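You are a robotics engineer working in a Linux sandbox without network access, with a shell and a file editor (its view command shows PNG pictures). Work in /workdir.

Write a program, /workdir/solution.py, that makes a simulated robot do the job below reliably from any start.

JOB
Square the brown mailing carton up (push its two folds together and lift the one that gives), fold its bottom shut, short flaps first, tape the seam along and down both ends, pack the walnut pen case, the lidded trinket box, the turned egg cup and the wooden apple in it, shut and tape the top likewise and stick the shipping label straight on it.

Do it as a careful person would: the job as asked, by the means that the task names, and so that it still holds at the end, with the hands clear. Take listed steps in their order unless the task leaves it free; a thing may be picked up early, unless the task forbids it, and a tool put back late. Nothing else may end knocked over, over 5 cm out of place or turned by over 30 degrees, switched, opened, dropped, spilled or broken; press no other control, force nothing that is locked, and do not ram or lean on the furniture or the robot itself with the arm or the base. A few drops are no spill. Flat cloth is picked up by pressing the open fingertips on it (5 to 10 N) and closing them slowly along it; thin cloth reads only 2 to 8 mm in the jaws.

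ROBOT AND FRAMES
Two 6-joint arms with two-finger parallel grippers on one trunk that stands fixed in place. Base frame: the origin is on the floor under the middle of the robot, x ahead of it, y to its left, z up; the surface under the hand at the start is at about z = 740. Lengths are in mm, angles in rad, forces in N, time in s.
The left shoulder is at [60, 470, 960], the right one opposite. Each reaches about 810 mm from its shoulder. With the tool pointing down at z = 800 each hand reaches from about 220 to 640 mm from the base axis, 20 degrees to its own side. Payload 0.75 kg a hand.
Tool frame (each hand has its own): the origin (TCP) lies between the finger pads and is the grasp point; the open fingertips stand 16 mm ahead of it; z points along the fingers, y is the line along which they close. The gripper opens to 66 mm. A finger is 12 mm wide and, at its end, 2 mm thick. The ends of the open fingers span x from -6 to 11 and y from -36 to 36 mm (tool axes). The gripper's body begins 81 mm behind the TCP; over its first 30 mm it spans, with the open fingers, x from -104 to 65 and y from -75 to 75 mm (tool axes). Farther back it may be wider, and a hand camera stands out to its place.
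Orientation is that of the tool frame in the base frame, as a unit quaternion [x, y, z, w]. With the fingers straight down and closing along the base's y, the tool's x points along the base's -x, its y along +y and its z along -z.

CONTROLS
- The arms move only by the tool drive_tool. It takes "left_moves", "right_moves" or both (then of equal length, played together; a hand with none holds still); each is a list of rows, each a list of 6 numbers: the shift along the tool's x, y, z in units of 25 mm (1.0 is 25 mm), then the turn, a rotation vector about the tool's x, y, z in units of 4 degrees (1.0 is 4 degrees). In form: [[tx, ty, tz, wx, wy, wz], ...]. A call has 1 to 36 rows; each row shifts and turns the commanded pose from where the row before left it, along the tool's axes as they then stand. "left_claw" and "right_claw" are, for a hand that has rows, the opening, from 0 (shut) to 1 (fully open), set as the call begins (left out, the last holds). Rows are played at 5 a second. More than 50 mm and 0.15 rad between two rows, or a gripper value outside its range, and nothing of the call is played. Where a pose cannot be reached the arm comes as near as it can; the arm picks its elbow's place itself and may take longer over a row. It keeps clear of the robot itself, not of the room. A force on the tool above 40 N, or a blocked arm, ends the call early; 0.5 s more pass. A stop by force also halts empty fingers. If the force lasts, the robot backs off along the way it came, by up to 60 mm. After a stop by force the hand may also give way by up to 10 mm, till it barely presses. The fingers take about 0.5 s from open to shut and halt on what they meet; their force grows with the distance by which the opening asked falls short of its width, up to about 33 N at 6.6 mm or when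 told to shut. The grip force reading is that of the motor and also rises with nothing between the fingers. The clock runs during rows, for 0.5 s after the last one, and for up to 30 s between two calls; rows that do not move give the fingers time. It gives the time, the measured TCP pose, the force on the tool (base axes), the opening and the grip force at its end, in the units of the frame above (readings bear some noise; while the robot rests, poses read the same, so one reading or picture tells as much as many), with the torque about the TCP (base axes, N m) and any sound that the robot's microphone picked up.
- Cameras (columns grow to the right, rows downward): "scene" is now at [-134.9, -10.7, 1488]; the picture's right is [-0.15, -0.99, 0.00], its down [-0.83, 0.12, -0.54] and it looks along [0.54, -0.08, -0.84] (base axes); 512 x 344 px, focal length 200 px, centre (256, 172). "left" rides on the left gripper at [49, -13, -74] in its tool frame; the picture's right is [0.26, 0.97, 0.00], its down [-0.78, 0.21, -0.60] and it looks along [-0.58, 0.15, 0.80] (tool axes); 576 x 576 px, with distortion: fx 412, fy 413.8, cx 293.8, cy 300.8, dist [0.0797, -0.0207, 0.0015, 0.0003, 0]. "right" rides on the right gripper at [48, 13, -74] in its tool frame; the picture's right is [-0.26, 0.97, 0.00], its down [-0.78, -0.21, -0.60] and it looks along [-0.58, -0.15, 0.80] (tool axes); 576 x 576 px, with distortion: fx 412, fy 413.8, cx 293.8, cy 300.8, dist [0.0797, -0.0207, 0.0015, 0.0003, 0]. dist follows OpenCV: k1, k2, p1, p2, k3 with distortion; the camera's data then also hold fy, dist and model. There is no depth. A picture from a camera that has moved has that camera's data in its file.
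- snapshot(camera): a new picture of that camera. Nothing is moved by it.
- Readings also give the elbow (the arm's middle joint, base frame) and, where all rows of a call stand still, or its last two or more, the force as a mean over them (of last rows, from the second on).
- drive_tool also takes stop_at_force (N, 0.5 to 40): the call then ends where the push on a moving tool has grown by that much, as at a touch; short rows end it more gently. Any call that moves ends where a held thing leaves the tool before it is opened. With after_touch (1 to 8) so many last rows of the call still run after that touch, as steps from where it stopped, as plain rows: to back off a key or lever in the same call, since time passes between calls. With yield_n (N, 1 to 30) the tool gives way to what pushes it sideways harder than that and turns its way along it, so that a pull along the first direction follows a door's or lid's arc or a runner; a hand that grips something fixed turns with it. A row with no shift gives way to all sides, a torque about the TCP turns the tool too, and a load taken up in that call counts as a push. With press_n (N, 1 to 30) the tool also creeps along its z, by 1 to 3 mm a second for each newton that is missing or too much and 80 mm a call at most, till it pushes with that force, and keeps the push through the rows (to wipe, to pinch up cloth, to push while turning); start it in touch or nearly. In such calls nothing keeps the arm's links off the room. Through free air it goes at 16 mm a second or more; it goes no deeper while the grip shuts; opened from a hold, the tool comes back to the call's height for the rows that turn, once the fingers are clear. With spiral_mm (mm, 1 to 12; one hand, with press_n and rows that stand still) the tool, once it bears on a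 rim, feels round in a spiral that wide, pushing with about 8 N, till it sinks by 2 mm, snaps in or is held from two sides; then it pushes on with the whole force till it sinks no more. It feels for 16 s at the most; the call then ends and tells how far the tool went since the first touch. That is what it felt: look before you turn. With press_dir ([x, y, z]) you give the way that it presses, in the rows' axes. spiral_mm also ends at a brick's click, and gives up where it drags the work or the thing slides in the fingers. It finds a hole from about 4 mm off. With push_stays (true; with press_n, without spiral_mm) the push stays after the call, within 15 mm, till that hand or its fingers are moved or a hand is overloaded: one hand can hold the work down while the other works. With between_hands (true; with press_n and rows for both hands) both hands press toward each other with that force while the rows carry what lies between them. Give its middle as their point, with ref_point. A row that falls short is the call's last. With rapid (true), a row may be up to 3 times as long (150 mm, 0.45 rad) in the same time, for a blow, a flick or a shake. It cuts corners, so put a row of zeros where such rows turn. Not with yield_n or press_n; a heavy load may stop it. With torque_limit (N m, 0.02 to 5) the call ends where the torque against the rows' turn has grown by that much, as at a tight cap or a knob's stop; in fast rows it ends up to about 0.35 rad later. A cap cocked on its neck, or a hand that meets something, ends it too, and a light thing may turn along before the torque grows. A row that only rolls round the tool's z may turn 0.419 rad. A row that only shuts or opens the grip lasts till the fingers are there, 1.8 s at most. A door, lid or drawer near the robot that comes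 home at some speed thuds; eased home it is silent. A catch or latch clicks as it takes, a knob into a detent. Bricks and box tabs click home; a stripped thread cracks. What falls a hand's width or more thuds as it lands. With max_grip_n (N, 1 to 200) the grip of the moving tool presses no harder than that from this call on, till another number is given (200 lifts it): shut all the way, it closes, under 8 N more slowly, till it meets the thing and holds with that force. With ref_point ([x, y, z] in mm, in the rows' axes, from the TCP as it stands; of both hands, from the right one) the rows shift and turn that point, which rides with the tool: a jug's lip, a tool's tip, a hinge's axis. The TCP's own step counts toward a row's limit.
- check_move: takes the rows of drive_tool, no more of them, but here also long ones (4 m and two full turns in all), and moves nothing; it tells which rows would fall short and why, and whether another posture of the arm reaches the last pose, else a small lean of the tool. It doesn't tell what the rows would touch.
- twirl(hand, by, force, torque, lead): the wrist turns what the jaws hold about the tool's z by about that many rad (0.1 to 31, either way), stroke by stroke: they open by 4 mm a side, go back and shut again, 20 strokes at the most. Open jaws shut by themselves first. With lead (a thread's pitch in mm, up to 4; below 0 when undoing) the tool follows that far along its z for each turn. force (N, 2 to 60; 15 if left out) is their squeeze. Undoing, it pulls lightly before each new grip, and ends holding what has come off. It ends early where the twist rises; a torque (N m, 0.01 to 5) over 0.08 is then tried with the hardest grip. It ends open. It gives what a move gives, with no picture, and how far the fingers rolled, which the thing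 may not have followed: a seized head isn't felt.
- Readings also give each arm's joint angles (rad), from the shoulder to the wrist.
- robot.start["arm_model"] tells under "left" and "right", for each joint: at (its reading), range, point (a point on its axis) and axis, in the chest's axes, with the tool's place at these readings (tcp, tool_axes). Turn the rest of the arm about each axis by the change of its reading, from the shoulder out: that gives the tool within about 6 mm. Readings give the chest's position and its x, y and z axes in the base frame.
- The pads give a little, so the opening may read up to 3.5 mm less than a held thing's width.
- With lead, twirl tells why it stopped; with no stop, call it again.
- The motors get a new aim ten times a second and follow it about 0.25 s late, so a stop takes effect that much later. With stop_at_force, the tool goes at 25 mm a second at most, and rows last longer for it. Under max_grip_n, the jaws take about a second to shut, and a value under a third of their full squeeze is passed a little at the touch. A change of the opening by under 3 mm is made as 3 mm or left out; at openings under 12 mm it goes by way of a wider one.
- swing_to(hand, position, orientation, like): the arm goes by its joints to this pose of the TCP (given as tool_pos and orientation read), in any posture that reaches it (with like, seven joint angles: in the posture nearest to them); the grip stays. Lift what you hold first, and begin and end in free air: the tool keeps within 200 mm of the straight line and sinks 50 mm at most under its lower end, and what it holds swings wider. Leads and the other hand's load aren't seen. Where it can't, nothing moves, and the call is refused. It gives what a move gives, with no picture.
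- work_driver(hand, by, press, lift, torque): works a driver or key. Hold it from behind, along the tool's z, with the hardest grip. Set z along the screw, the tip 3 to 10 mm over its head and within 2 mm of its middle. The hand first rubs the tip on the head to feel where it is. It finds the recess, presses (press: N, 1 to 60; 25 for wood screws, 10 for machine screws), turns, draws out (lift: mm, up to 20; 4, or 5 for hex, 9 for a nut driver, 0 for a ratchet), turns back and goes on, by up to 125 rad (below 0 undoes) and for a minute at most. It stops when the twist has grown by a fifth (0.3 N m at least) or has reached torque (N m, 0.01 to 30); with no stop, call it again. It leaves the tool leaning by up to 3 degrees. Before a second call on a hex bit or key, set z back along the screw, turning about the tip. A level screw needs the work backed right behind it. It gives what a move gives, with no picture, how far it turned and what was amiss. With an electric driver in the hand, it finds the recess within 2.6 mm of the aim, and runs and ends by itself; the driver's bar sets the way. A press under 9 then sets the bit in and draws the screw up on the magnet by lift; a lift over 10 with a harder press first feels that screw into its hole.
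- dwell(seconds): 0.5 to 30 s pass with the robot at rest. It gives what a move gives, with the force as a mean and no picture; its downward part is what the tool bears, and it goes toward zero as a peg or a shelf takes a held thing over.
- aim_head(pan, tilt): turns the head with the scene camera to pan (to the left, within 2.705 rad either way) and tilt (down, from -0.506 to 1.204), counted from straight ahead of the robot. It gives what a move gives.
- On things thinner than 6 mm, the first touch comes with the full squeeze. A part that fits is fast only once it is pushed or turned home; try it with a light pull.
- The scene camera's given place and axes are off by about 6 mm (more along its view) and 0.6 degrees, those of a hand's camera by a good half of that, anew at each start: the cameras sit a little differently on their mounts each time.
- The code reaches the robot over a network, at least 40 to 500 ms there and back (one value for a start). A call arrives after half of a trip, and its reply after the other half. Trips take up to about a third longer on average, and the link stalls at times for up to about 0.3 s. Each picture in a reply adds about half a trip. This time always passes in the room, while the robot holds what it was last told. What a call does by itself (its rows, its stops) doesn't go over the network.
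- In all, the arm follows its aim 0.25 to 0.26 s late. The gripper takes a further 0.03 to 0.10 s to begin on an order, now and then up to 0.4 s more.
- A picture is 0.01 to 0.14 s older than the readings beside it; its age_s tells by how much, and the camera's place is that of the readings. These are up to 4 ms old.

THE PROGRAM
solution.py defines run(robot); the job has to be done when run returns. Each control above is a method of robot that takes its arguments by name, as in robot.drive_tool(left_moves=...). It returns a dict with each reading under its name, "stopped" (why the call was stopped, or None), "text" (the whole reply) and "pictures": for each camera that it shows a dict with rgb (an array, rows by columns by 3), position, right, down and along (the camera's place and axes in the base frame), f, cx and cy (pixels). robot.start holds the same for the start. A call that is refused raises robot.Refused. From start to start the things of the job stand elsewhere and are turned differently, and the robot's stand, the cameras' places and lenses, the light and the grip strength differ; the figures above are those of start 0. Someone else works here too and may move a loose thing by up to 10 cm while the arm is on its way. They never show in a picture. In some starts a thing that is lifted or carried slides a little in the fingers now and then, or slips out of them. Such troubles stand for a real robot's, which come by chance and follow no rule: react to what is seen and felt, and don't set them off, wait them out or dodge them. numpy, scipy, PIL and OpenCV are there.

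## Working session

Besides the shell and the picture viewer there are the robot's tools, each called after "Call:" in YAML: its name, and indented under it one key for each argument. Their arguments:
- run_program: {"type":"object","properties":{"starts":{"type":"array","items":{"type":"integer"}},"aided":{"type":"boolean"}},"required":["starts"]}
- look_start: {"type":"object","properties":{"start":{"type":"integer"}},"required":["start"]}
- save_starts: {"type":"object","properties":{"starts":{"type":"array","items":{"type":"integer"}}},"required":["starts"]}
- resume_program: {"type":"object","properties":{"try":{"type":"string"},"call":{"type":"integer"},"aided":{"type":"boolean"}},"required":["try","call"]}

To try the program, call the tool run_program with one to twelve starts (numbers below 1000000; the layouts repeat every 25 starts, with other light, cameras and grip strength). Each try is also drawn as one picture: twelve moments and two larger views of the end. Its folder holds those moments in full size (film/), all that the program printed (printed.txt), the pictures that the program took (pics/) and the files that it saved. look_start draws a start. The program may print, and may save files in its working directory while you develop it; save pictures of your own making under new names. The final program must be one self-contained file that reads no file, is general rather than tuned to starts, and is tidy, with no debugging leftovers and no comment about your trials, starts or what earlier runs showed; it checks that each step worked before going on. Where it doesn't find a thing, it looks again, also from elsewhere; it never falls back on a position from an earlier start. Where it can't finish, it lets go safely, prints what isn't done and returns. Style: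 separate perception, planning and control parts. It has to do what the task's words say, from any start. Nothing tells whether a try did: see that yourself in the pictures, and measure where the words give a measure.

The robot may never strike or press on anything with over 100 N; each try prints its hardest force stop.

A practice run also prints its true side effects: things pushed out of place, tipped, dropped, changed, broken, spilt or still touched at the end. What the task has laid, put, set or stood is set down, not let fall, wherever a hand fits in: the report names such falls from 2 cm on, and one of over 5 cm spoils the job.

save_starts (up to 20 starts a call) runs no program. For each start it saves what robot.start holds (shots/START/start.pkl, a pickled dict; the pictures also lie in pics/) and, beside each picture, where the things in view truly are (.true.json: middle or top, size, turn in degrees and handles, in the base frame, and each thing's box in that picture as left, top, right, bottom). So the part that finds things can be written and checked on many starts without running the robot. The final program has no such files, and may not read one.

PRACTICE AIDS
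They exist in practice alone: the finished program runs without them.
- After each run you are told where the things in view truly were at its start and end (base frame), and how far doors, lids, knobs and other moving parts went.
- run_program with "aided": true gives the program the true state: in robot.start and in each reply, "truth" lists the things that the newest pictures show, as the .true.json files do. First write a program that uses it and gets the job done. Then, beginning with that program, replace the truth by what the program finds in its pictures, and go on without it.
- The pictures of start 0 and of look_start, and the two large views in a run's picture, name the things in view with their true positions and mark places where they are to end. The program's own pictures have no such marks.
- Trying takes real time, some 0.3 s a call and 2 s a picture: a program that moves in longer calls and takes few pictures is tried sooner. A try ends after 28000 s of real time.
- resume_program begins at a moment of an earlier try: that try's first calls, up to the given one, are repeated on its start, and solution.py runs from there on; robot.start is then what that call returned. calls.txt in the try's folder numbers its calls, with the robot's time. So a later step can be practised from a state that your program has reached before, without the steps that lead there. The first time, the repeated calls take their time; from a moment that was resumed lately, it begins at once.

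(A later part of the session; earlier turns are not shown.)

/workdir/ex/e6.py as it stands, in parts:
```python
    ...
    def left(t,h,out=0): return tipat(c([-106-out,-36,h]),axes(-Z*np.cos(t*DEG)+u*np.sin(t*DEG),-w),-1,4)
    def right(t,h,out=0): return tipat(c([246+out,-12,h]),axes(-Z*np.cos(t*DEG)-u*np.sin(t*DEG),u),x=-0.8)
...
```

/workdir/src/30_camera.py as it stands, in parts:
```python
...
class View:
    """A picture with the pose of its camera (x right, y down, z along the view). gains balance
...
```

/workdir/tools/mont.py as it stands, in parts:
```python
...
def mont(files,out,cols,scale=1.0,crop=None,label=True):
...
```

```bash
cd /workdir && for f in e6 e11 e19 e21 e22 e23 e24 e25; do echo "#### $f"; cat ex/$f.py; done
```

```text
#### e6
def run(robot):
    b,k=load(robot,'012_start4/ck_cal.pkl'); c=k['c']; L,R=b.left,b.right
    u,w=c.R[:,0],c.R[:,1]   # u: to the right fold, w: to the top flaps
    def left(t,h,out=0): return tipat(c([-106-out,-36,h]),axes(-Z*np.cos(t*DEG)+u*np.sin(t*DEG),-w),-1,4)
    def right(t,h,out=0): return tipat(c([246+out,-12,h]),axes(-Z*np.cos(t*DEG)-u*np.sin(t*DEG),u),x=-0.8)
    def arc(th): return right(np.interp(th,[10,60,110],[10,25,42]),140*np.sin(th*DEG)-np.interp(th,[2,60],[3.5,10]),140*(np.cos(th*DEG)-1)+np.interp(th,[2,40,90],[0,1,3]))
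    b.follow({L:joint_path(L.arm,[L.q,L.arm.joints(left(30,120,8),L.q)]),R:joint_path(R.arm,[R.q,R.arm.joints(right(20,120,8),R.q)])},claws={L:0})
    tl,hl=30,2; done=False
    for tr,hr in ((10,1.5),(17,2.5),(21,3.2),(27,8)):
        b.move({L:left(tl,15,8),R:right(tr,15,8)}); b.move({L:left(tl,hl,8),R:right(tr,hr+2,8)},40); b.move({L:left(tl,hl,2),R:right(tr,hr,2)},20); b.settle(R,within=0.6)
        b.move({L:left(tl,hl,2)},rows=4,pushes={L:-8*Z})
        b.move({L:left(tl,hl,2),R:right(tr,hr,-2)},20,rows=8,pushes={L:10*u-8*Z,R:-13*u}); print(tr,hr,R.pose([-.8,0,16]))
        b.move({L:left(tl,hl,2),R:right(tr,hr+12,-2)},20)
        for f in (13,20,26,32):
            b.move({L:left(tl,hl,2),R:right(tr,hr+12,-2)},20,rows=4,pushes={L:(f-3)*u-8*Z,R:-f*u}); b.overview(); th=b.robot.T['c left wall']['now']; print(f,R.force,R.pose([-.8,0,16]),th)
            if th>4.5: done=True; break
        if done: break
        b.move({L:left(tl,hl),R:right(tr,hr)},20); b.move({L:left(tl,hl,8),R:right(tr,hr,8)},20,rows=5,pushes={L:0*u,R:0*u})
    else: return
    last=7
    for th,f in ((14,16),(25,8),(50,5),(78,3)):
        ths=np.linspace(last,th,5)[1:]; last=th; d=unit(c.R@[210+140*np.cos(th*DEG),0,140*np.sin(th*DEG)])
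        b.move({L:[left(tl,hl,2)]*4,R:[arc(t) for t in ths]},15 if th<15 else 40,pushes={L:.8*f*u-8*Z,R:-f*d}); show(b,R,th); snap(b)
    save('sq80',b,c=c)
    b.move({R:[R.aim.shifted(40*u+20*Z),R.aim.shifted(90*u+80*Z)]},60,pushes={R:0*u}); snap(b); b.robot.dwell(seconds=10); snap(b)
#### e11
def run(robot):
    b,k=load(robot,'018_start4/ck_sq80.pkl'); f=k['c']; L,R=b.left,b.right
    u,w=f.R[:,0],f.R[:,1]
    F=on_table(413.5,-145.4,f.yaw+1*DEG); u=F.R[:,0]; c=lying_carton(F,76*DEG)
    def corner(th,y=-8): th=th*DEG; return F([105+140*np.cos(th)+1,y,2*CARD-2.5+140*np.sin(th)])
    def on(th,over,up=0):
        t=(20-over)*DEG; return tipat(corner(th)+Z*up,axes(-Z*np.cos(t)-u*np.sin(t),u),x=-0.8-12*.35,z=4)
    radial=lambda th,n: -n*(u*np.cos(th*DEG)+Z*np.sin(th*DEG))
    b.move({R:[on(76,o) for o in (-10,10,30,50)]},100,pushes={R:radial(55,4)}); show(b,R); see(b,c)
    b.move({R:on(79,55)},20,rows=4,pushes={R:radial(76,16)}); show(b,R); see(b,c)
    b.move({L:L.aim},rows=3,pushes={L:0*u}); b.move({L:[L.aim.shifted(10*Z-6*u),L.aim.backed(170).shifted(-40*u)]}); see(b,c)
    b.move({R:[on(t,55) for t in np.linspace(79,92,4)]},40,pushes={R:radial(84,12)}); show(b,R); b.move({R:[on(t,55) for t in np.linspace(95,106,4)]},40,pushes={R:radial(88,4)}); show(b,R); see(b,c); T=142
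    b.move({R:[on(t,np.interp(t,[107,T],[55,62])) for t in np.linspace(107,T,7)]},40,pushes={R:0*Z}); show(b,R); see(b,c)
    b.robot.dwell(seconds=8); b.move({R:[on(t,55) for t in np.linspace(T,100,6)]},40); see(b,c); b.move({R:[on(90,45,4),on(75,35,12),on(70,35,50)]},40); c=see(b,lying_carton(f,90*DEG))
    save('square',b,c=c)
    if abs(c.lean/DEG-90)>15 and b.robot.T['c']['n']>0: return
    P1=Pose([370,-130,TABLE+121.5],rz(-np.pi/2))
    c=clasp(b,c,flip_path(c.pose,P1,TABLE+165),(3,1),(12,8),hook=lambda c:see(b,c))
    c=see(b,c); snap(b,'left')
    save('stand',b,c=c)
#### e19
def run(robot):
    b,k=load(robot,'040_start4/ck_work.pkl'); c=k['c']; L,R=b.left,b.right
    A=[-25,-10,10,30,50,70,92]; longs=[p for i,p in enumerate(c.blocks()) if i in (1,7)]; S=22
    WL=best(b,L,((sg,0,closed_way(c,3,A,[52,50,48,47,46,44,42],[80,80,75,58,46,42,42],sg,S)) for sg in (1,-1)),0,longs)
    WR=best(b,R,((sg,0,open_way(c,1,A,[58,58,58,59,60,62,63],[80,80,72,55,36,16,0],sg,-S)) for sg in (1,-1)),66,longs)
    route(b,R,WR[0],c,gap=66); route(b,L,WL[0],c,gap=0)
    b.trace({L:WL,R:WR}); show(b,L); show(b,R); c=see(b,c)
    if abs(c.lean/DEG-90)>8: return
    wedge=lambda z: tipat(c.pose([0,-S,47+z]),WR[-1].R)
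    b.trace({R:[wedge(0),wedge(-13)]},5); show(b,R); see(b,c)
    b.move({L:[L.aim.backed(25),L.aim.backed(100)]},pushes={L:0*Z}); c=see(b,c); save('wedge',b,c=c)
    W=best(b,L,(((be,sg),(90-be)*.05,[pinch_way(c,2,[0],be,sg)[0].backed(45)]+pinch_way(c,2,range(0,70,8),be,sg)) for be in (90,70) for sg in (1,-1)),24)
    route(b,L,W[0],c,gap=24); b.move({L:W[1]},60); b.settle(L); b.claw(L,0)
    b.trace({L:W[2:]},most=(6,8)); show(b,L); c=see(b,c)
    b.move({R:R.aim.shifted(110*Z)},pushes={R:0*Z}); c=see(b,c); save('pinched',b,c=c,W=W)
    A=[-14,-5,5,20,40,55,70,82,92]; rr=[55]*5+[54,53,52,52]
    WR=best(b,R,((sg,0,face_way(c,0,A,rr,36,10,0,sg)) for sg in (1,-1)),50)
    route(b,R,WR[0],c,gap=50)
    for i,j in ((0,4),(4,9)):
        b.trace({R:WR[i:j],L:[L.aim]*(j-i)},7); show(b,L); show(b,R); c=see(b,c)
    save('oneshut',b,c=c,W=W)
#### e21
def run(robot):
    b,k=load(robot,'041_start4/ck_pinched.pkl'); c=k['c']; L,R=b.left,b.right
    A=[-14,-5,5,20,40,55,70,82,92]; rr=[55]*5+[54,53,52,52]
    WR=best(b,R,((sg,0,face_way(c,0,A,rr,36,10,0,sg,-55)) for sg in (1,-1)),24)
    route(b,R,WR[0],c,gap=24)
    b.trace({R:WR[1:],L:[L.aim]*8},8,most=(12,9)); print(apart(b)); c=see(b,c)
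    b.move({L:L.aim},rows=3,pushes={L:0*Z}); b.claw(L,16); b.move({L:L.aim.backed(45)},60)
    b.move({R:WR[-2:3:-1]+[WR[4].backed(110)]},pushes={R:0*Z}); c=see(b,c)
    route(b,R,PARK['right'],c)
    a=min(c.flaps[0,2]/DEG,50); A=np.linspace(a-14,91,7)
    WL=best(b,L,[(sg,0,closed_way(c,2,A,[54]*7,np.clip(85-A,5,45),sg,60)) for sg in (1,-1)],0)
    route(b,L,WL[0],c,gap=0); b.trace({L:WL[1:]},9,most=(8,10)); b.move({L:WL[-2:1:-1]+[WL[2].backed(50)]},pushes={L:0*Z}); c=see(b,c)
    Rm=c.pose.R@ry(-15*DEG)@axes(-Z,-X); A=np.array([30,45,60,75,90])*DEG
    W=[tipat(c.pose([-72,0,50.5+55*np.cos(a)+1.7+(a<.6)*18]),Rm) for a in A]
    route(b,L,W[0],c,gap=66); b.move({L:W[1]},50); b.trace({L:W[2:]},7,most=(6,16),gaps={L:[66,50,38,34]},extra=2); show(b,L); c=see(b,c)
    snap(b,'left'); save('closed',b,c=c)
    G=W4@on_table(434,-526,10*DEG); grip=tipat([-40,-17,13],axes(-Z,X)); P=G@grip
    def gun(): b.overview(); t=b.robot.T['red tape gun']; print(b.robot.n,'gun',R.pose.inverse()(W4(t['centre']))-grip.inverse()([0,0,29]),R.gap,tapes(b))
    route(b,R,P.backed(90),c,gap=50); b.move({R:P.backed(30)}); b.settle(R); b.move({R:P},40); b.settle(R); b.claw(R,0,5)
    R.load=(4.0,grip.inverse()([25,0,29])); R.carried=[p.placed(grip.inverse()) for p in GUN_PARTS]
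    up=lambda a: P.turned(G.R[:,1]*a*DEG,G([150,0,0]))
    b.move({R:[up(15),up(30).shifted(30*Z)]},60)
    t=-c.pose.R[:,0]; T=lambda x,z,e: gun_at(c.pose([x,0,z]),t,e)@grip
    route(b,R,T(108.4+12+15,0,100),c,near=UP); b.settle(R); gun(); snap(b,'right'); save('gun',b,c=c,grip=grip)
    b.move({R:T(120,0,100)},20); b.move({R:T(120,0,100)},rows=4,pushes={R:5*t}); show(b,R); c2=see(b,c); snap(b,'right')
    b.move({R:T(120,50,100)},25); show(b,R); see(b,c); gun()
    b.move({R:[T(108.4+12*np.cos(a),52+12*np.sin(a),95) for a in (.5,1,1.57)]},20,pushes={R:-6*Z}); show(b,R)
    b.move({R:T(20,64,90)},30); show(b,R); see(b,c); gun(); snap(b,'left'); snap(b,'right'); save('half',b,c=c,grip=grip)
#### e22
def run(robot):
    b,k=load(robot,'044_start4/ck_gun.pkl'); c=k['c']; grip=k['grip']; L,R=b.left,b.right; t=-c.pose.R[:,0]
    def gun(): b.overview(); t=b.robot.T['red tape gun']; print(b.robot.n,'gun',R.pose.inverse()(W4(t['centre']))-grip.inverse()([0,0,29]),R.gap,tapes(b))
    at=lambda: c.pose.inverse()(R.pose(R.point)); T=lambda x,z,e: gun_at(c.pose([x,0,z]),t,e)@grip
    rollto(b,c,grip,[(130,-4,110,None),(126,-4,120,None),(124,-4,120,None)],quiet=True)
    rollto(b,c,grip,[(120.4,-4,120,0)]+[(120.4,z,120,0) for z in (-4,10,25,38,48)],3.5,True); print('wall',at(),R.push@c.pose.R); side=R.push@c.pose.R[:,1]*c.pose.R[:,1]
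    for k in range(9):
        b.move({R:T(114,56+2*k,115)},40,rows=2,pushes={R:(3.5+.4*k)*t+side+2*Z}); print('over',at())
        if at()[0]<98: break
    x=at()[0]; b.move({R:T(x,64,105)},rows=2,pushes={R:side-4*Z})
    rollto(b,c,grip,[(85,64.2,95,90),(85,64.2,90,90)],8); b.move({R:R.aim},rows=2,pushes={R:side-8*Z}); c=see(b,c); gun()
    b.move({L:L.aim.shifted(30*Z)},40,pushes={L:0*Z}); c=see(b,c); snap(b,'left')
    P=tipat(c.pose([-60,58,52.2]),c.pose.R@rx(-35*DEG)@axes(-Z,-Y),x=-0.8)
    route(b,L,P.shifted(25*Z),c,gap=40); b.move({L:P},40); b.move({L:P},rows=4,pushes={L:-18*Z}); save('half',b,c=c,grip=grip)
    rollto(b,c,grip,[(85,64.2,e,90) for e in (70,50)]+[(x,64.2,50,90) for x in (65,35,0,-35,-65,-90)]+[(-100,64.2,40,90)],5,True); save('edge',b,c=c,grip=grip)
    R.push[2]=0
    rollto(b,c,grip,[(-112,59,32,None),(-121,53,25,None)])
    for k in range(4):
        if at()[0]<-116: break
        rollto(b,c,grip,[(-123,52,25,None)])
    rollto(b,c,grip,[(-121,40,20,None)])
    rollto(b,c,grip,[(-120.4,z,20,180) for z in (32,20,6,-4)],3.5); c=see(b,c); gun(); save('down',b,c=c,grip=grip)
    rollto(b,c,grip,[(-120.4,-4,e,180) for e in (35,45,55,62)],3.5); gun()
    b.move({R:R.aim.shifted(50*t)},30,pushes={R:0*Z}); show(b,R); c=see(b,c); gun()
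    b.move({R:R.aim.shifted(60*Z)},50); show(b,R); c=see(b,c); save('cut',b,c=c,grip=grip)
#### e23
def run(robot):
    b,k=load(robot,'047_start4/ck_cut.pkl'); c=k['c']; grip=k['grip']; L,R=b.left,b.right
    G=W4@on_table(434,-526,10*DEG); P=G@grip; R.load=(5.5,R.load[1]); R.point=np.zeros(3)
    up=lambda a: P.turned(G.R[:,1]*a*DEG,G([150,0,0]))
    b.move({L:L.aim},rows=2,pushes={L:0*Z}); b.move({L:L.aim.backed(90)}); route(b,L,PARK['left'],c)
    route(b,R,up(30).shifted(40*Z),c); b.settle(R); b.move({R:[up(30),up(15)]},50); R.load=(2.0,R.load[1]); b.move({R:P},40); show(b,R); R.load=None; R.carried=[]
    b.move({R:P},rows=2); b.claw(R,50); b.move({R:P.backed(100)}); snap(b)
    def eye(h,e,t):
        e=np.array(e,float); top=(-1,)
        for u in (Z,-Z,X,-X,Y,-Y):
            Q=looking(h.arm,e,t,u); Q=Q.turned(14*DEG*Q.R[:,1],e); s=judge(b,h,[Q],h.gap,c.blocks())
            if s>top[0]: top=(s,Q)
        if top[0]>0: route(b,h,top[1],c); snap(b,h.name)
        else: print('no view',e)
    eye(L,c.pose([-260,60,200]),c.pose([-108,0,30])); eye(R,c.pose([230,-90,210]),c.pose([108,0,30])); route(b,R,PARK['right'],c)
    eye(L,[400,130,950],W4([590,80,815])); save('taped',b,c=c)
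    B=W4@Pose([598,80,815]); t=28*DEG
    W=best(b,L,((sg,0,[tipat(B([-30,0,0]),B.R@ry(t)@axes(X,sg*Y)).backed(d) for d in (50,0)]) for sg in (1,-1)),30,c.blocks())
    route(b,L,W[0],c,gap=30); b.settle(L); snap(b,'left'); b.move({L:W[1]},40); b.settle(L); snap(b,'left'); b.claw(L,0); show(b,L); snap(b,'left')
    def lab(): t=b.robot.T['shipping label']; print(b.robot.n,'label',L.pose.inverse()(W4(t['centre'])),t['centre'],t['size'],t['yaw'],t['tilt'],t['foot_top_z'],L.gap)
    lab(); b.move({L:W[1].shifted(20*Z-10*X)},20); show(b,L); snap(b,'left'); lab(); b.move({L:W[1].shifted(90*Z-60*X)},40); snap(b,'left'); lab(); snap(b); save('label',b,c=c,W=W)
#### e24
def run(robot):
    b,k=load(robot,'048_start4/ck_label.pkl'); c=k['c']; L,R=b.left,b.right; W=k['W']
    def lab(cam='scene'):
        see(b,c,cam); t=b.robot.T['shipping label']; print(b.robot.n,'label',c.pose.inverse()(W4(t['centre'])),'yaw',t['yaw'],t['tilt'],t['foot_top_z'],L.gap)
    Rm=c.pose.R@ry(-3*DEG)@W4.R.T@W[1].R; y=33
    at=lambda a: tipat(c.pose([50-80*np.cos(a*DEG),y,52.2+2+80*np.sin(a*DEG)]),Rm)
    route(b,L,at(40).shifted(25*Z),c); b.settle(L); lab()
    b.move({L:at(40)},20); lab('left'); b.move({L:[at(a) for a in (30,20,10,3)]},20); b.settle(L); lab('left')
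    Rr=c.pose.R@ry(15*DEG)@axes(-Z,X); P=lambda x,dy=0,z=0: tipat(c.pose([x,y+dy,52.2+z]),Rr)
    route(b,R,P(38,0,30),c,gap=30); b.move({R:P(38)},30); b.move({R:P(38)},rows=4,pushes={R:-5*Z}); print(apart(b)); show(b,R); lab('right')
    b.claw(L,8); lab('left'); b.move({L:L.aim.shifted(c.pose.R@[-25,0,2])},15); show(b,L); lab('left'); b.move({L:L.aim.backed(70)}); lab('left'); route(b,L,PARK['left'],c)
    b.trace({R:P(38)}); save('tacked',b,c=c)
    for x in (10,-15,-42):
        b.move({R:R.aim.shifted(8*Z)},30,pushes={R:0*Z}); b.move({R:P(x,0,8)},50); b.move({R:P(x)},20); b.move({R:P(x)},rows=3,pushes={R:-5*Z}); lab()
    b.move({R:R.aim.shifted(120*Z)},60,pushes={R:0*Z}); lab('right'); b.robot.dwell(seconds=10); lab('right')
#### e25
def flap_grip(c,k,a,s,side,sg,depth=24):
    z=-(np.sign(s or 1)*X*np.sin(side*DEG)+Z*np.cos(side*DEG))
    return c.flap(k,0,a*DEG)@tipat([s,0,71-depth],axes(z,sg*np.cross(Y,z)))
def unsplay(b,c,A):
    W={}
    for h,k in zip((b.left,b.right),(2,0)):
        a0=c.flaps[0,k]/DEG
        W[h]=best_way(h.arm,[(0,[flap_grip(c,k,a0,s,side,sg).backed(50)]+[flap_grip(c,k,a,s,side,sg) for a in np.linspace(a0,A,9)],(sg,s,side)) for sg in (1,-1) for s in (50,) for side in (30,)],hand_balls(26),room_for(b,h,[p for i,p in enumerate(c.blocks()) if i!=3*k+1],False)); print(W[h].room,W[h].detail)
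    print('gap',W[b.left].gap_to(W[b.right]))
    for h in W: route(b,h,W[h].start,c,gap=26)
    b.move({h:W[h][1] for h in W},60); b.settle(*W)
    b.follow({h:[h.q]*3 for h in W},{h:0 for h in W})
    for i,j in ((2,6),(6,10)): b.trace({h:W[h][i:j] for h in W},most=(6,8)); show(b,b.left); show(b,b.right); see(b,c)
    b.move({h:W[h][-3] for h in W},60,pushes={h:0*Z for h in W}); b.follow({h:[h.q]*3 for h in W},{h:30 for h in W}); b.move({h:h.aim.backed(60) for h in W})
    return see(b,c)
def splay(b,c,T):
    W={}; A=np.linspace(22,T,9)
    for h,k,s in ((b.left,2,45),(b.right,0,-45)):
        def cands():
            for side in (0,10,20):
                Rm=c.hinge(k).R@ry(side*np.sign(s)*DEG)@rx(20*DEG)@axes(-Z,Y); w=[]
                for a in A:
                    F=c.flap(k,0,a*DEG); w.append(tipat(F([s,CARD/2,55])+F.R[:,1]*4.6*abs(F.R[:,1]@Rm[:,0]),Rm))
                yield side*.2,[w[0].shifted(45*Z)]+w,side
        W[h]=best_way(h.arm,cands(),hand_balls(0),room_for(b,h,[p for i,p in enumerate(c.blocks()) if i!=3*k+1],False)); print(W[h].room,W[h].detail)
    print('gap',W[b.left].gap_to(W[b.right]))
    for h in W: route(b,h,W[h].start,c,gap=0)
    b.move({h:W[h][1] for h in W},60)
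    for i,j in ((2,6),(6,10)): b.trace({h:W[h][i:j] for h in W},most=(6,10)); show(b,b.left); show(b,b.right); see(b,c)
    b.move({h:[W[h][6],W[h][5].shifted(50*Z)] for h in W},60,pushes={h:0*Z for h in W})
    return see(b,c)
def run(robot):
    b,k=load(robot,'048_start4/ck_taped.pkl'); c=k['c']; L,R=b.left,b.right; c=see(b,c)
    local=c.placed(Pose()); corners=local.boxes().reshape(-1,3)
    P1=Pose([390,-130,TABLE+73.4],rz(-68*DEG)@rx(-np.pi/2)); path=carry_path(c.pose,P1,corners,22,7); W={}; N={}
    for h,e in ((L,-1),(R,1)):
        def cands():
            for a,t0,t1 in itertools.product(range(0,360,30),(-14,0,14),(-14,0,14)):
                ts=np.interp(np.arange(len(path)),[1,len(path)-2],[t0,t1])*DEG; d=rx(a*DEG)@Y
                w=[P@tipat([e*108.4,-24,26],axes(-e*X*np.cos(t)+d*np.sin(t),d),x=3.8+4.6*np.clip(t/.1,-1,1)) for P,t in zip(path,ts)]
                yield abs(t0-t1)*.1,[w[0].backed(25)]+w+[w[-1].backed(25)],(a,t0,t1)
        W[h]=best_way(h.arm,cands(),hand_balls(36),room_for(b,h,(),False)); N[h]=[P.R[:,0]*e for P in path]; print(W[h].room,W[h].detail,W[h].start)
    for h in W: route(b,h,W[h].start,c,gap=36)
    b.move({h:W[h][1].shifted(5*N[h][0]) for h in W},60); b.settle(*W)
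    b.move({h:W[h][1] for h in W},20,rows=8,pushes={h:-7*N[h][0] for h in W}); show(b,L); show(b,R)
    b.move({h:W[h][2] for h in W},50); see(b,c)
    b.move({h:W[h][3:-2] for h in W},70,pushes={h:-7*N[h][-1] for h in W}); see(b,c.placed(path[-2]))
    b.move({h:W[h][-2] for h in W},30); show(b,L); show(b,R)
    b.move({h:W[h][-2].shifted(3*N[h][-1]) for h in W},20,rows=6,pushes={h:0*Z for h in W}); b.move({h:W[h][-1] for h in W},60)
    route(b,L,PARK['left'],c.placed(P1)); c=see(b,c.placed(P1))
    b.up=-1; c=Carton(c.pose@Pose(R=rx(np.pi)),np.pi-c.lean,c.flaps[::-1,[2,1,0,3]]); c=see(b,c); save('lying',b,c=c)
    c=stand_up(b,c,Pose([365,-80,TABLE+52.2],rz(-45*DEG)),2 if c.wall(2).p[2]>c.wall(0).p[2] else 0); save('upright',b,c=c)
    route(b,R,PARK['right'],c); c=splay(b,c,-100); b.robot.dwell(seconds=20); c=see(b,c); save('splayed',b,c=c)
    if c.flaps[0,0]==0: c.flaps[0,::2]=-.9
    c=unsplay(b,c,10); save('unsplayed',b,c=c)
```

```bash
cd /workdir
cat tools/lay.py; python3 tools/lay.py; grep -v "^$" runs/018_start4/printed.txt | head -30 | cut -c1-200
```

```text
import pickle,numpy as np,cv2,sys
sys.path.append('/workdir/tools')
exec(open('/workdir/src/10_geometry.py').read())
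L=pickle.load(open('/workdir/tmp/layouts.pkl','rb'))
S=.24
def px(p): p=np.array(p,float)[...,:2]; return np.stack([(400-p[...,1])*S,(800-p[...,0])*S],-1).astype(np.int32)
tiles=[]
for s in range(25):
    c,yaw,T=L[s]; im=np.full((int(640*S),int(1150*S),3),255,np.uint8)
    def rect(P,lo,hi,col,th=1): cv2.polylines(im,[px(P([[lo[0],lo[1],0],[hi[0],lo[1],0],[hi[0],hi[1],0],[lo[0],hi[1],0]]))],True,col,th)
    rect(Pose(c,rz(yaw)),(-105,-121),(245,121),(0,120,200))
    rect(on_table(410,-120,-np.pi/2),(-105,-121),(245,121),(200,200,200))
    for n,t in T.items():
        if n[0]=='c' and (n=='c' or n[1]==' ') or 'size' not in t or 'centre' not in t: continue
        P=Pose(t['centre'],rz(t['yaw']*DEG)); h=np.array(t['size'])/2
        col={'wal':(20,50,90),'lid':(200,0,160),'tur':(0,200,200),'woo':(0,140,0),'shi':(0,0,0),'red':(0,0,255)}.get(n[:3],(150,150,150))
        if n[:3] in('lid','tur','woo'): cv2.circle(im,tuple(px(P.p).tolist()),int(h[0]*S),col,-1)
        else: rect(P,-h,h,col,2 if n[:3]!='red' else 1)
        if n[:3]=='shi': rect(P,(-60,-23),(60,95),(90,90,90))
    for y,r in ((470,600),): cv2.circle(im,tuple(px([60,y]).tolist()),int(r*S),(255,200,150)); cv2.circle(im,tuple(px([60,-y]).tolist()),int(r*S),(255,200,150))
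    cv2.putText(im,str(s),(2,14),0,.5,(0,0,0),1); im[-1]=0; im[:,-1]=0; tiles.append(im)
cv2.imwrite('/workdir/tmp/m.png',np.vstack([np.hstack(tiles[i:i+5]) for i in range(0,25,5)]))
for s in range(25):
    c,yaw,T=L[s]
    print(s,np.round(c[:2]),round(yaw/DEG),*[(n[:3],*np.round(T[n]['centre'][:2]).astype(int).tolist(),*([int(T[n]['yaw'])] if n[:3] in('wal','shi','red') else [])) if n in T else n[:3]+'?' for n in('walnut pen case','lidded trinket box','turned egg cup','wooden apple','shipping label','red tape gun')])
0 [ 450. -189.] -115 ('wal', 636, -228, 27) ('lid', 300, 0) ('tur', 515, -1) ('woo', 427, 49) ('shi', 596, 50, -96) red?
1 [ 393. -180.] -66 ('wal', 486, 65, -18) ('lid', 303, 81) ('tur', 611, -51) ('woo', 428, 153) ('shi', 649, 86, -80) ('red', 477, -533, -2)
2 [427. -62.] -106 ('wal', 642, -150, -83) ('lid', 454, 193) ('tur', 445, 114) ('woo', 282, 46) ('shi', 599, 88, -76) red?
3 [ 356. -111.] -61 ('wal', 577, -130, -55) ('lid', 305, 161) ('tur', 545, -10) ('woo', 452, 149) ('shi', 580, 135, -84) red?
4 [ 405. -150.] -90 ('wal', 667, -227, -71) ('lid', 514, 12) ('tur', 420, 12) ('woo', 360, 170) ('shi', 598, 80, -90) ('red', 434, -526, 10)
5 [ 401. -197.] -92 ('wal', 604, -166, 149) ('lid', 313, 18) ('tur', 569, 111) ('woo', 409, 2) ('shi', 560, 2, -90) ('red', 382, -587, 12)
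6 [ 405. -150.] -90 ('wal', 634, -157, -132) ('lid', 290, 33) ('tur', 325, 128) ('woo', 458, 154) ('shi', 598, 80, -90) ('red', 434, -526, 10)
7 [ 393. -261.] -94 ('wal', 596, -255, -87) ('lid', 382, 24) ('tur', 281, -94) ('woo', 401, -84) ('shi', 554, -49, -83) red?
8 [ 381. -166.] -73 ('wal', 608, -129, -177) ('lid', 348, 94) ('tur', 297, 12) ('woo', 465, 20) ('shi', 610, 31, -84) red?
9 [ 353. -177.] -95 ('wal', 643, -124, -120) ('lid', 434, 142) ('tur', 303, 91) ('woo', 388, 54) ('shi', 638, 89, -68) red?
10 [ 373. -148.] -80 ('wal', 657, -160, -100) ('lid', 325, 135) ('tur', 635, 125) ('woo', 493, 60) ('shi', 589, 12, -98) ('red', 454, -483, 19)
11 [ 411. -291.] -71 ('wal', 630, -247, -169) ('lid', 427, -101) ('tur', 299, -24) ('woo', 432, 25) ('shi', 574, -9, -86) ('red', 482, -658, 11)
12 [404. -98.] -71 ('wal', 649, -178, -72) ('lid', 563, 93) ('tur', 373, 65) ('woo', 326, 157) ('shi', 669, 131, -74) red?
13 [ 435. -127.] -94 ('wal', 669, -128, -63) ('lid', 380, 60) ('tur', 386, 141) ('woo', 456, 30) ('shi', 593, 45, -66) ('red', 470, -467, 10)
14 [ 407. -146.] -93 ('wal', 646, -175, -80) ('lid', 582, -11) ('tur', 354, 24) ('woo', 545, 83) ('shi', 666, 105, -94) red?
15 [ 389. -119.] -100 ('wal', 632, -67, 45) ('lid', 305, 83) ('tur', 392, 207) ('woo', 406, 108) ('shi', 584, 159, -98) red?
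16 [ 405. -250.] -90 ('wal', 620, -185, 36) ('lid', 301, -90) ('tur', 335, 2) ('woo', 488, -67) ('shi', 598, -20, -90) red?
17 [ 425. -131.] -93 ('wal', 590, -140, 91) ('lid', 410, 57) ('tur', 675, -163) ('woo', 311, 50) ('shi', 618, 109, -107) red?
18 [ 372. -154.] -108 ('wal', 578, 9, 63) ('lid', 295, 116) ('tur', 403, 114) ('woo', 284, 212) ('shi', 487, 170, -96) red?
19 [469. -26.] -82 ('wal', 675, -151, -90) ('lid', 318, 168) ('tur', 423, 127) ('woo', 432, 204) ('shi', 649, 173, -88) ('red', 474, -378, 14)
20 [ 405. -150.] -90 ('wal', 635, -234, 50) ('lid', 581, -46) ('tur', 515, 40) ('woo', 346, 152) ('shi', 598, 80, -90) red?
21 [ 390. -125.] -97 ('wal', 647, -152, 98) ('lid', 571, -29) ('tur', 447, 32) ('woo', 311, 122) ('shi', 643, 98, -105) ('red', 522, -499, 9)
22 [ 319. -112.] -89 ('wal', 560, -150, -64) ('lid', 290, 137) ('tur', 313, 62) ('woo', 529, -15) ('shi', 458, 116, -59) ('red', 411, -436, 21)
23 [ 400. -140.] -101 ('wal', 620, -290, -16) ('lid', 632, -124) ('tur', 409, 117) ('woo', 458, 30) ('shi', 586, 14, -82) ('red', 434, -484, 6)
24 [ 405. -150.] -90 ('wal', 633, -77, 52) ('lid', 394, 9) ('tur', 520, 84) ('woo', 394, 119) ('shi', 598, 80, -90) red?
10 1.5 [ 401.5 -393.6  743.1]
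13 [  3.  -13.3  -2.7] [ 401.5 -393.   753.9] 2.0
20 [  2.4 -19.3  -1.1] [ 401.1 -392.6  754.3] 6.7
54 14 r [ 401.5 -393.3  784.4] err [-2.1  0.5 -0.2] [-0.1  0.1 -0.2] F [  2.  -17.9  -0.4] gap 66.1
55 snap scene  bbf=0 bw=167 fbf=0 lbf=0 ltf=0 lw=13 rbf=-0 rtf=-0 rw=13 ('red tape gun', [434.0, -526.0, 769.0], 10.0, 0)
56 25 r [ 404.2 -384.9  809. ] err [0.7 1.1 0.6] [ 0.3 -0.1 -0.5] F [-0.3 -7.5 -0.5] gap 66.1
57 snap scene  bbf=0 btf=0 bw=156 fbf=0 lbf=0 ltf=0 lw=24 rbf=-0 rtf=-0 rw=24
58 50 r [ 404.5 -351.9  856. ] err [ 1.5 -0.1  3.1] [ 0.3 -0.5 -0.5] F [ 1.8 -5.3  0.3] gap 66.1
59 snap scene  bbf=0 btf=0 bw=131 fbf=0 lbf=0 ltf=0 lw=49 rbf=-0 rtf=-0 rw=49
60 78 r [ 401.5 -292.9  882.8] err [-0.8  1.4  2.6] [ 0.3 -0.5  0.2] F [-1.2 -2.5  1.3] gap 66.1
61 snap scene  bbf=0 bw=105 fbf=0 lbf=0 ltf=0 lw=76 rbf=-0 rtf=-0 rw=75 ('c', [406.0, -149.0, 747.0], -89.0, 2)
checkpoint sq80 call 61
63 snap scene  bbf=0 btf=0 bw=155 fbf=0 ftf=0 lbf=-0 ltf=-0 lw=25 rbf=-0 rw=25
65 snap scene  bbf=0 btf=0 bw=155 fbf=0 ftf=0 lbf=-0 ltf=-0 lw=25 rbf=-0 rw=25
```

View /workdir/tmp/m.png

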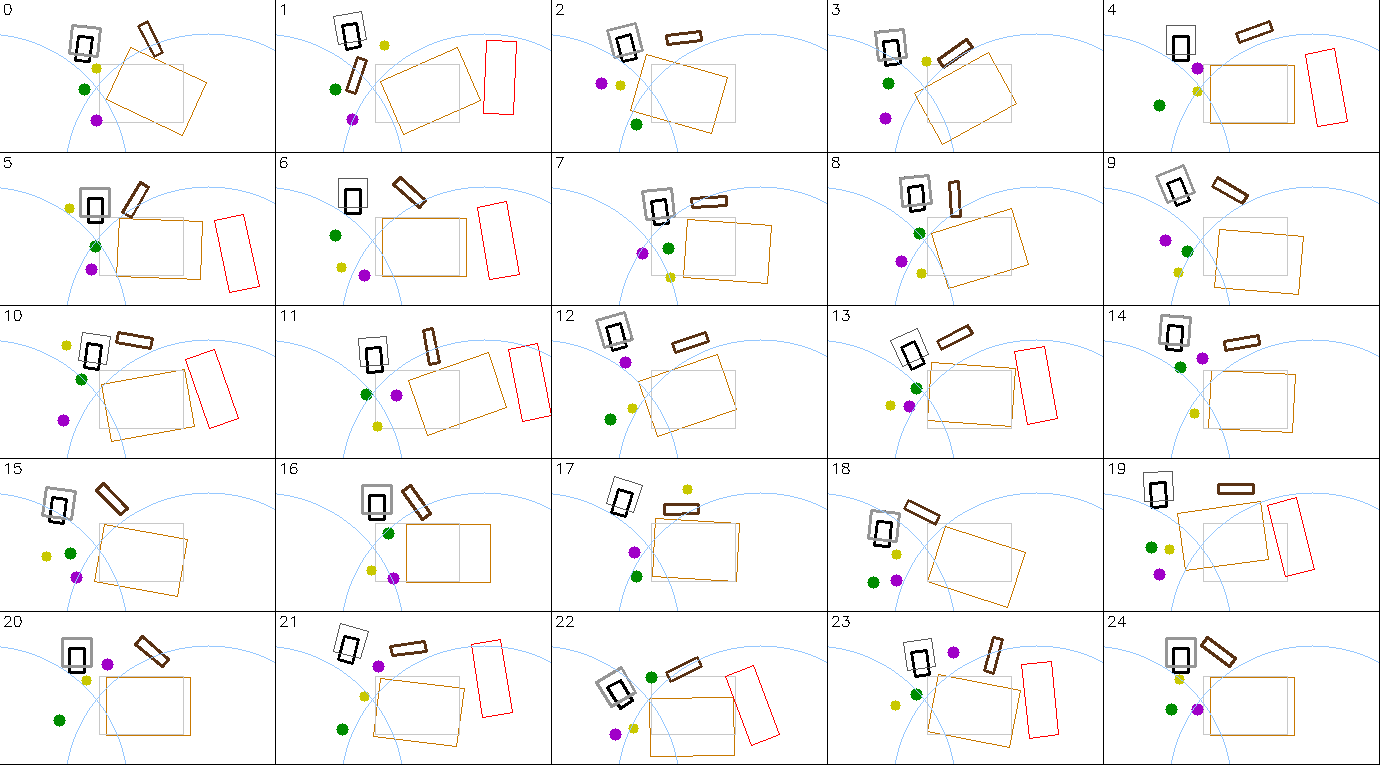

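```bash
cd /workdir
ls runs/044_start4/v runs/047_start4/v runs/048_start4/v runs/049_start4/v runs/050_start4/v | grep png | tr '\n' ' '; python3 - <<'E'
import sys,cv2,glob,numpy as np
sys.path.append('/workdir/tools'); from mont import mont
fs=sorted(glob.glob('/workdir/runs/044_start4/v/*right.png'))[:1]+sorted(glob.glob('/workdir/runs/048_start4/v/*left.png'))[:5]+sorted(glob.glob('/workdir/runs/048_start4/v/*right.png'))[:1]+sorted(glob.glob('/workdir/runs/049_start4/v/*right.png'))[-1:]
print(fs); mont([cv2.imread(f) for f in fs],'/workdir/tmp/m.png',4,0.52)
E
```

```text
170_scene.png 175_scene.png 190_scene.png 201_scene.png 202_left.png 215_right.png 218_scene.png 219_right.png 221_scene.png 225_scene.png 227_left.png 228_right.png 233_scene.png 236_scene.png 237_left.png 257_scene.png 265_scene.png 268_scene.png 283_scene.png 285_left.png 287_right.png 290_left.png 294_left.png 297_left.png 299_left.png 301_left.png 303_left.png 304_scene.png 310_scene.png 312_left.png 314_left.png 318_right.png 320_left.png 322_left.png 324_left.png 333_scene.png 338_scene.png 343_scene.png 345_right.png 347_right.png 291_scene.png 300_scene.png 302_scene.png 309_scene.png 310_scene.png 326_scene.png 339_scene.png 348_scene.png 350_scene.png 352_scene.png 369_scene.png 376_scene.png 380_scene.png ['/workdir/runs/044_start4/v/215_right.png', '/workdir/runs/048_start4/v/285_left.png', '/workdir/runs/048_start4/v/290_left.png', '/workdir/runs/048_start4/v/294_left.png', '/workdir/runs/048_start4/v/297_left.png', '/workdir/runs/048_start4/v/299_left.png', '/workdir/runs/048_start4/v/287_right.png', '/workdir/runs/049_start4/v/347_right.png']
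```

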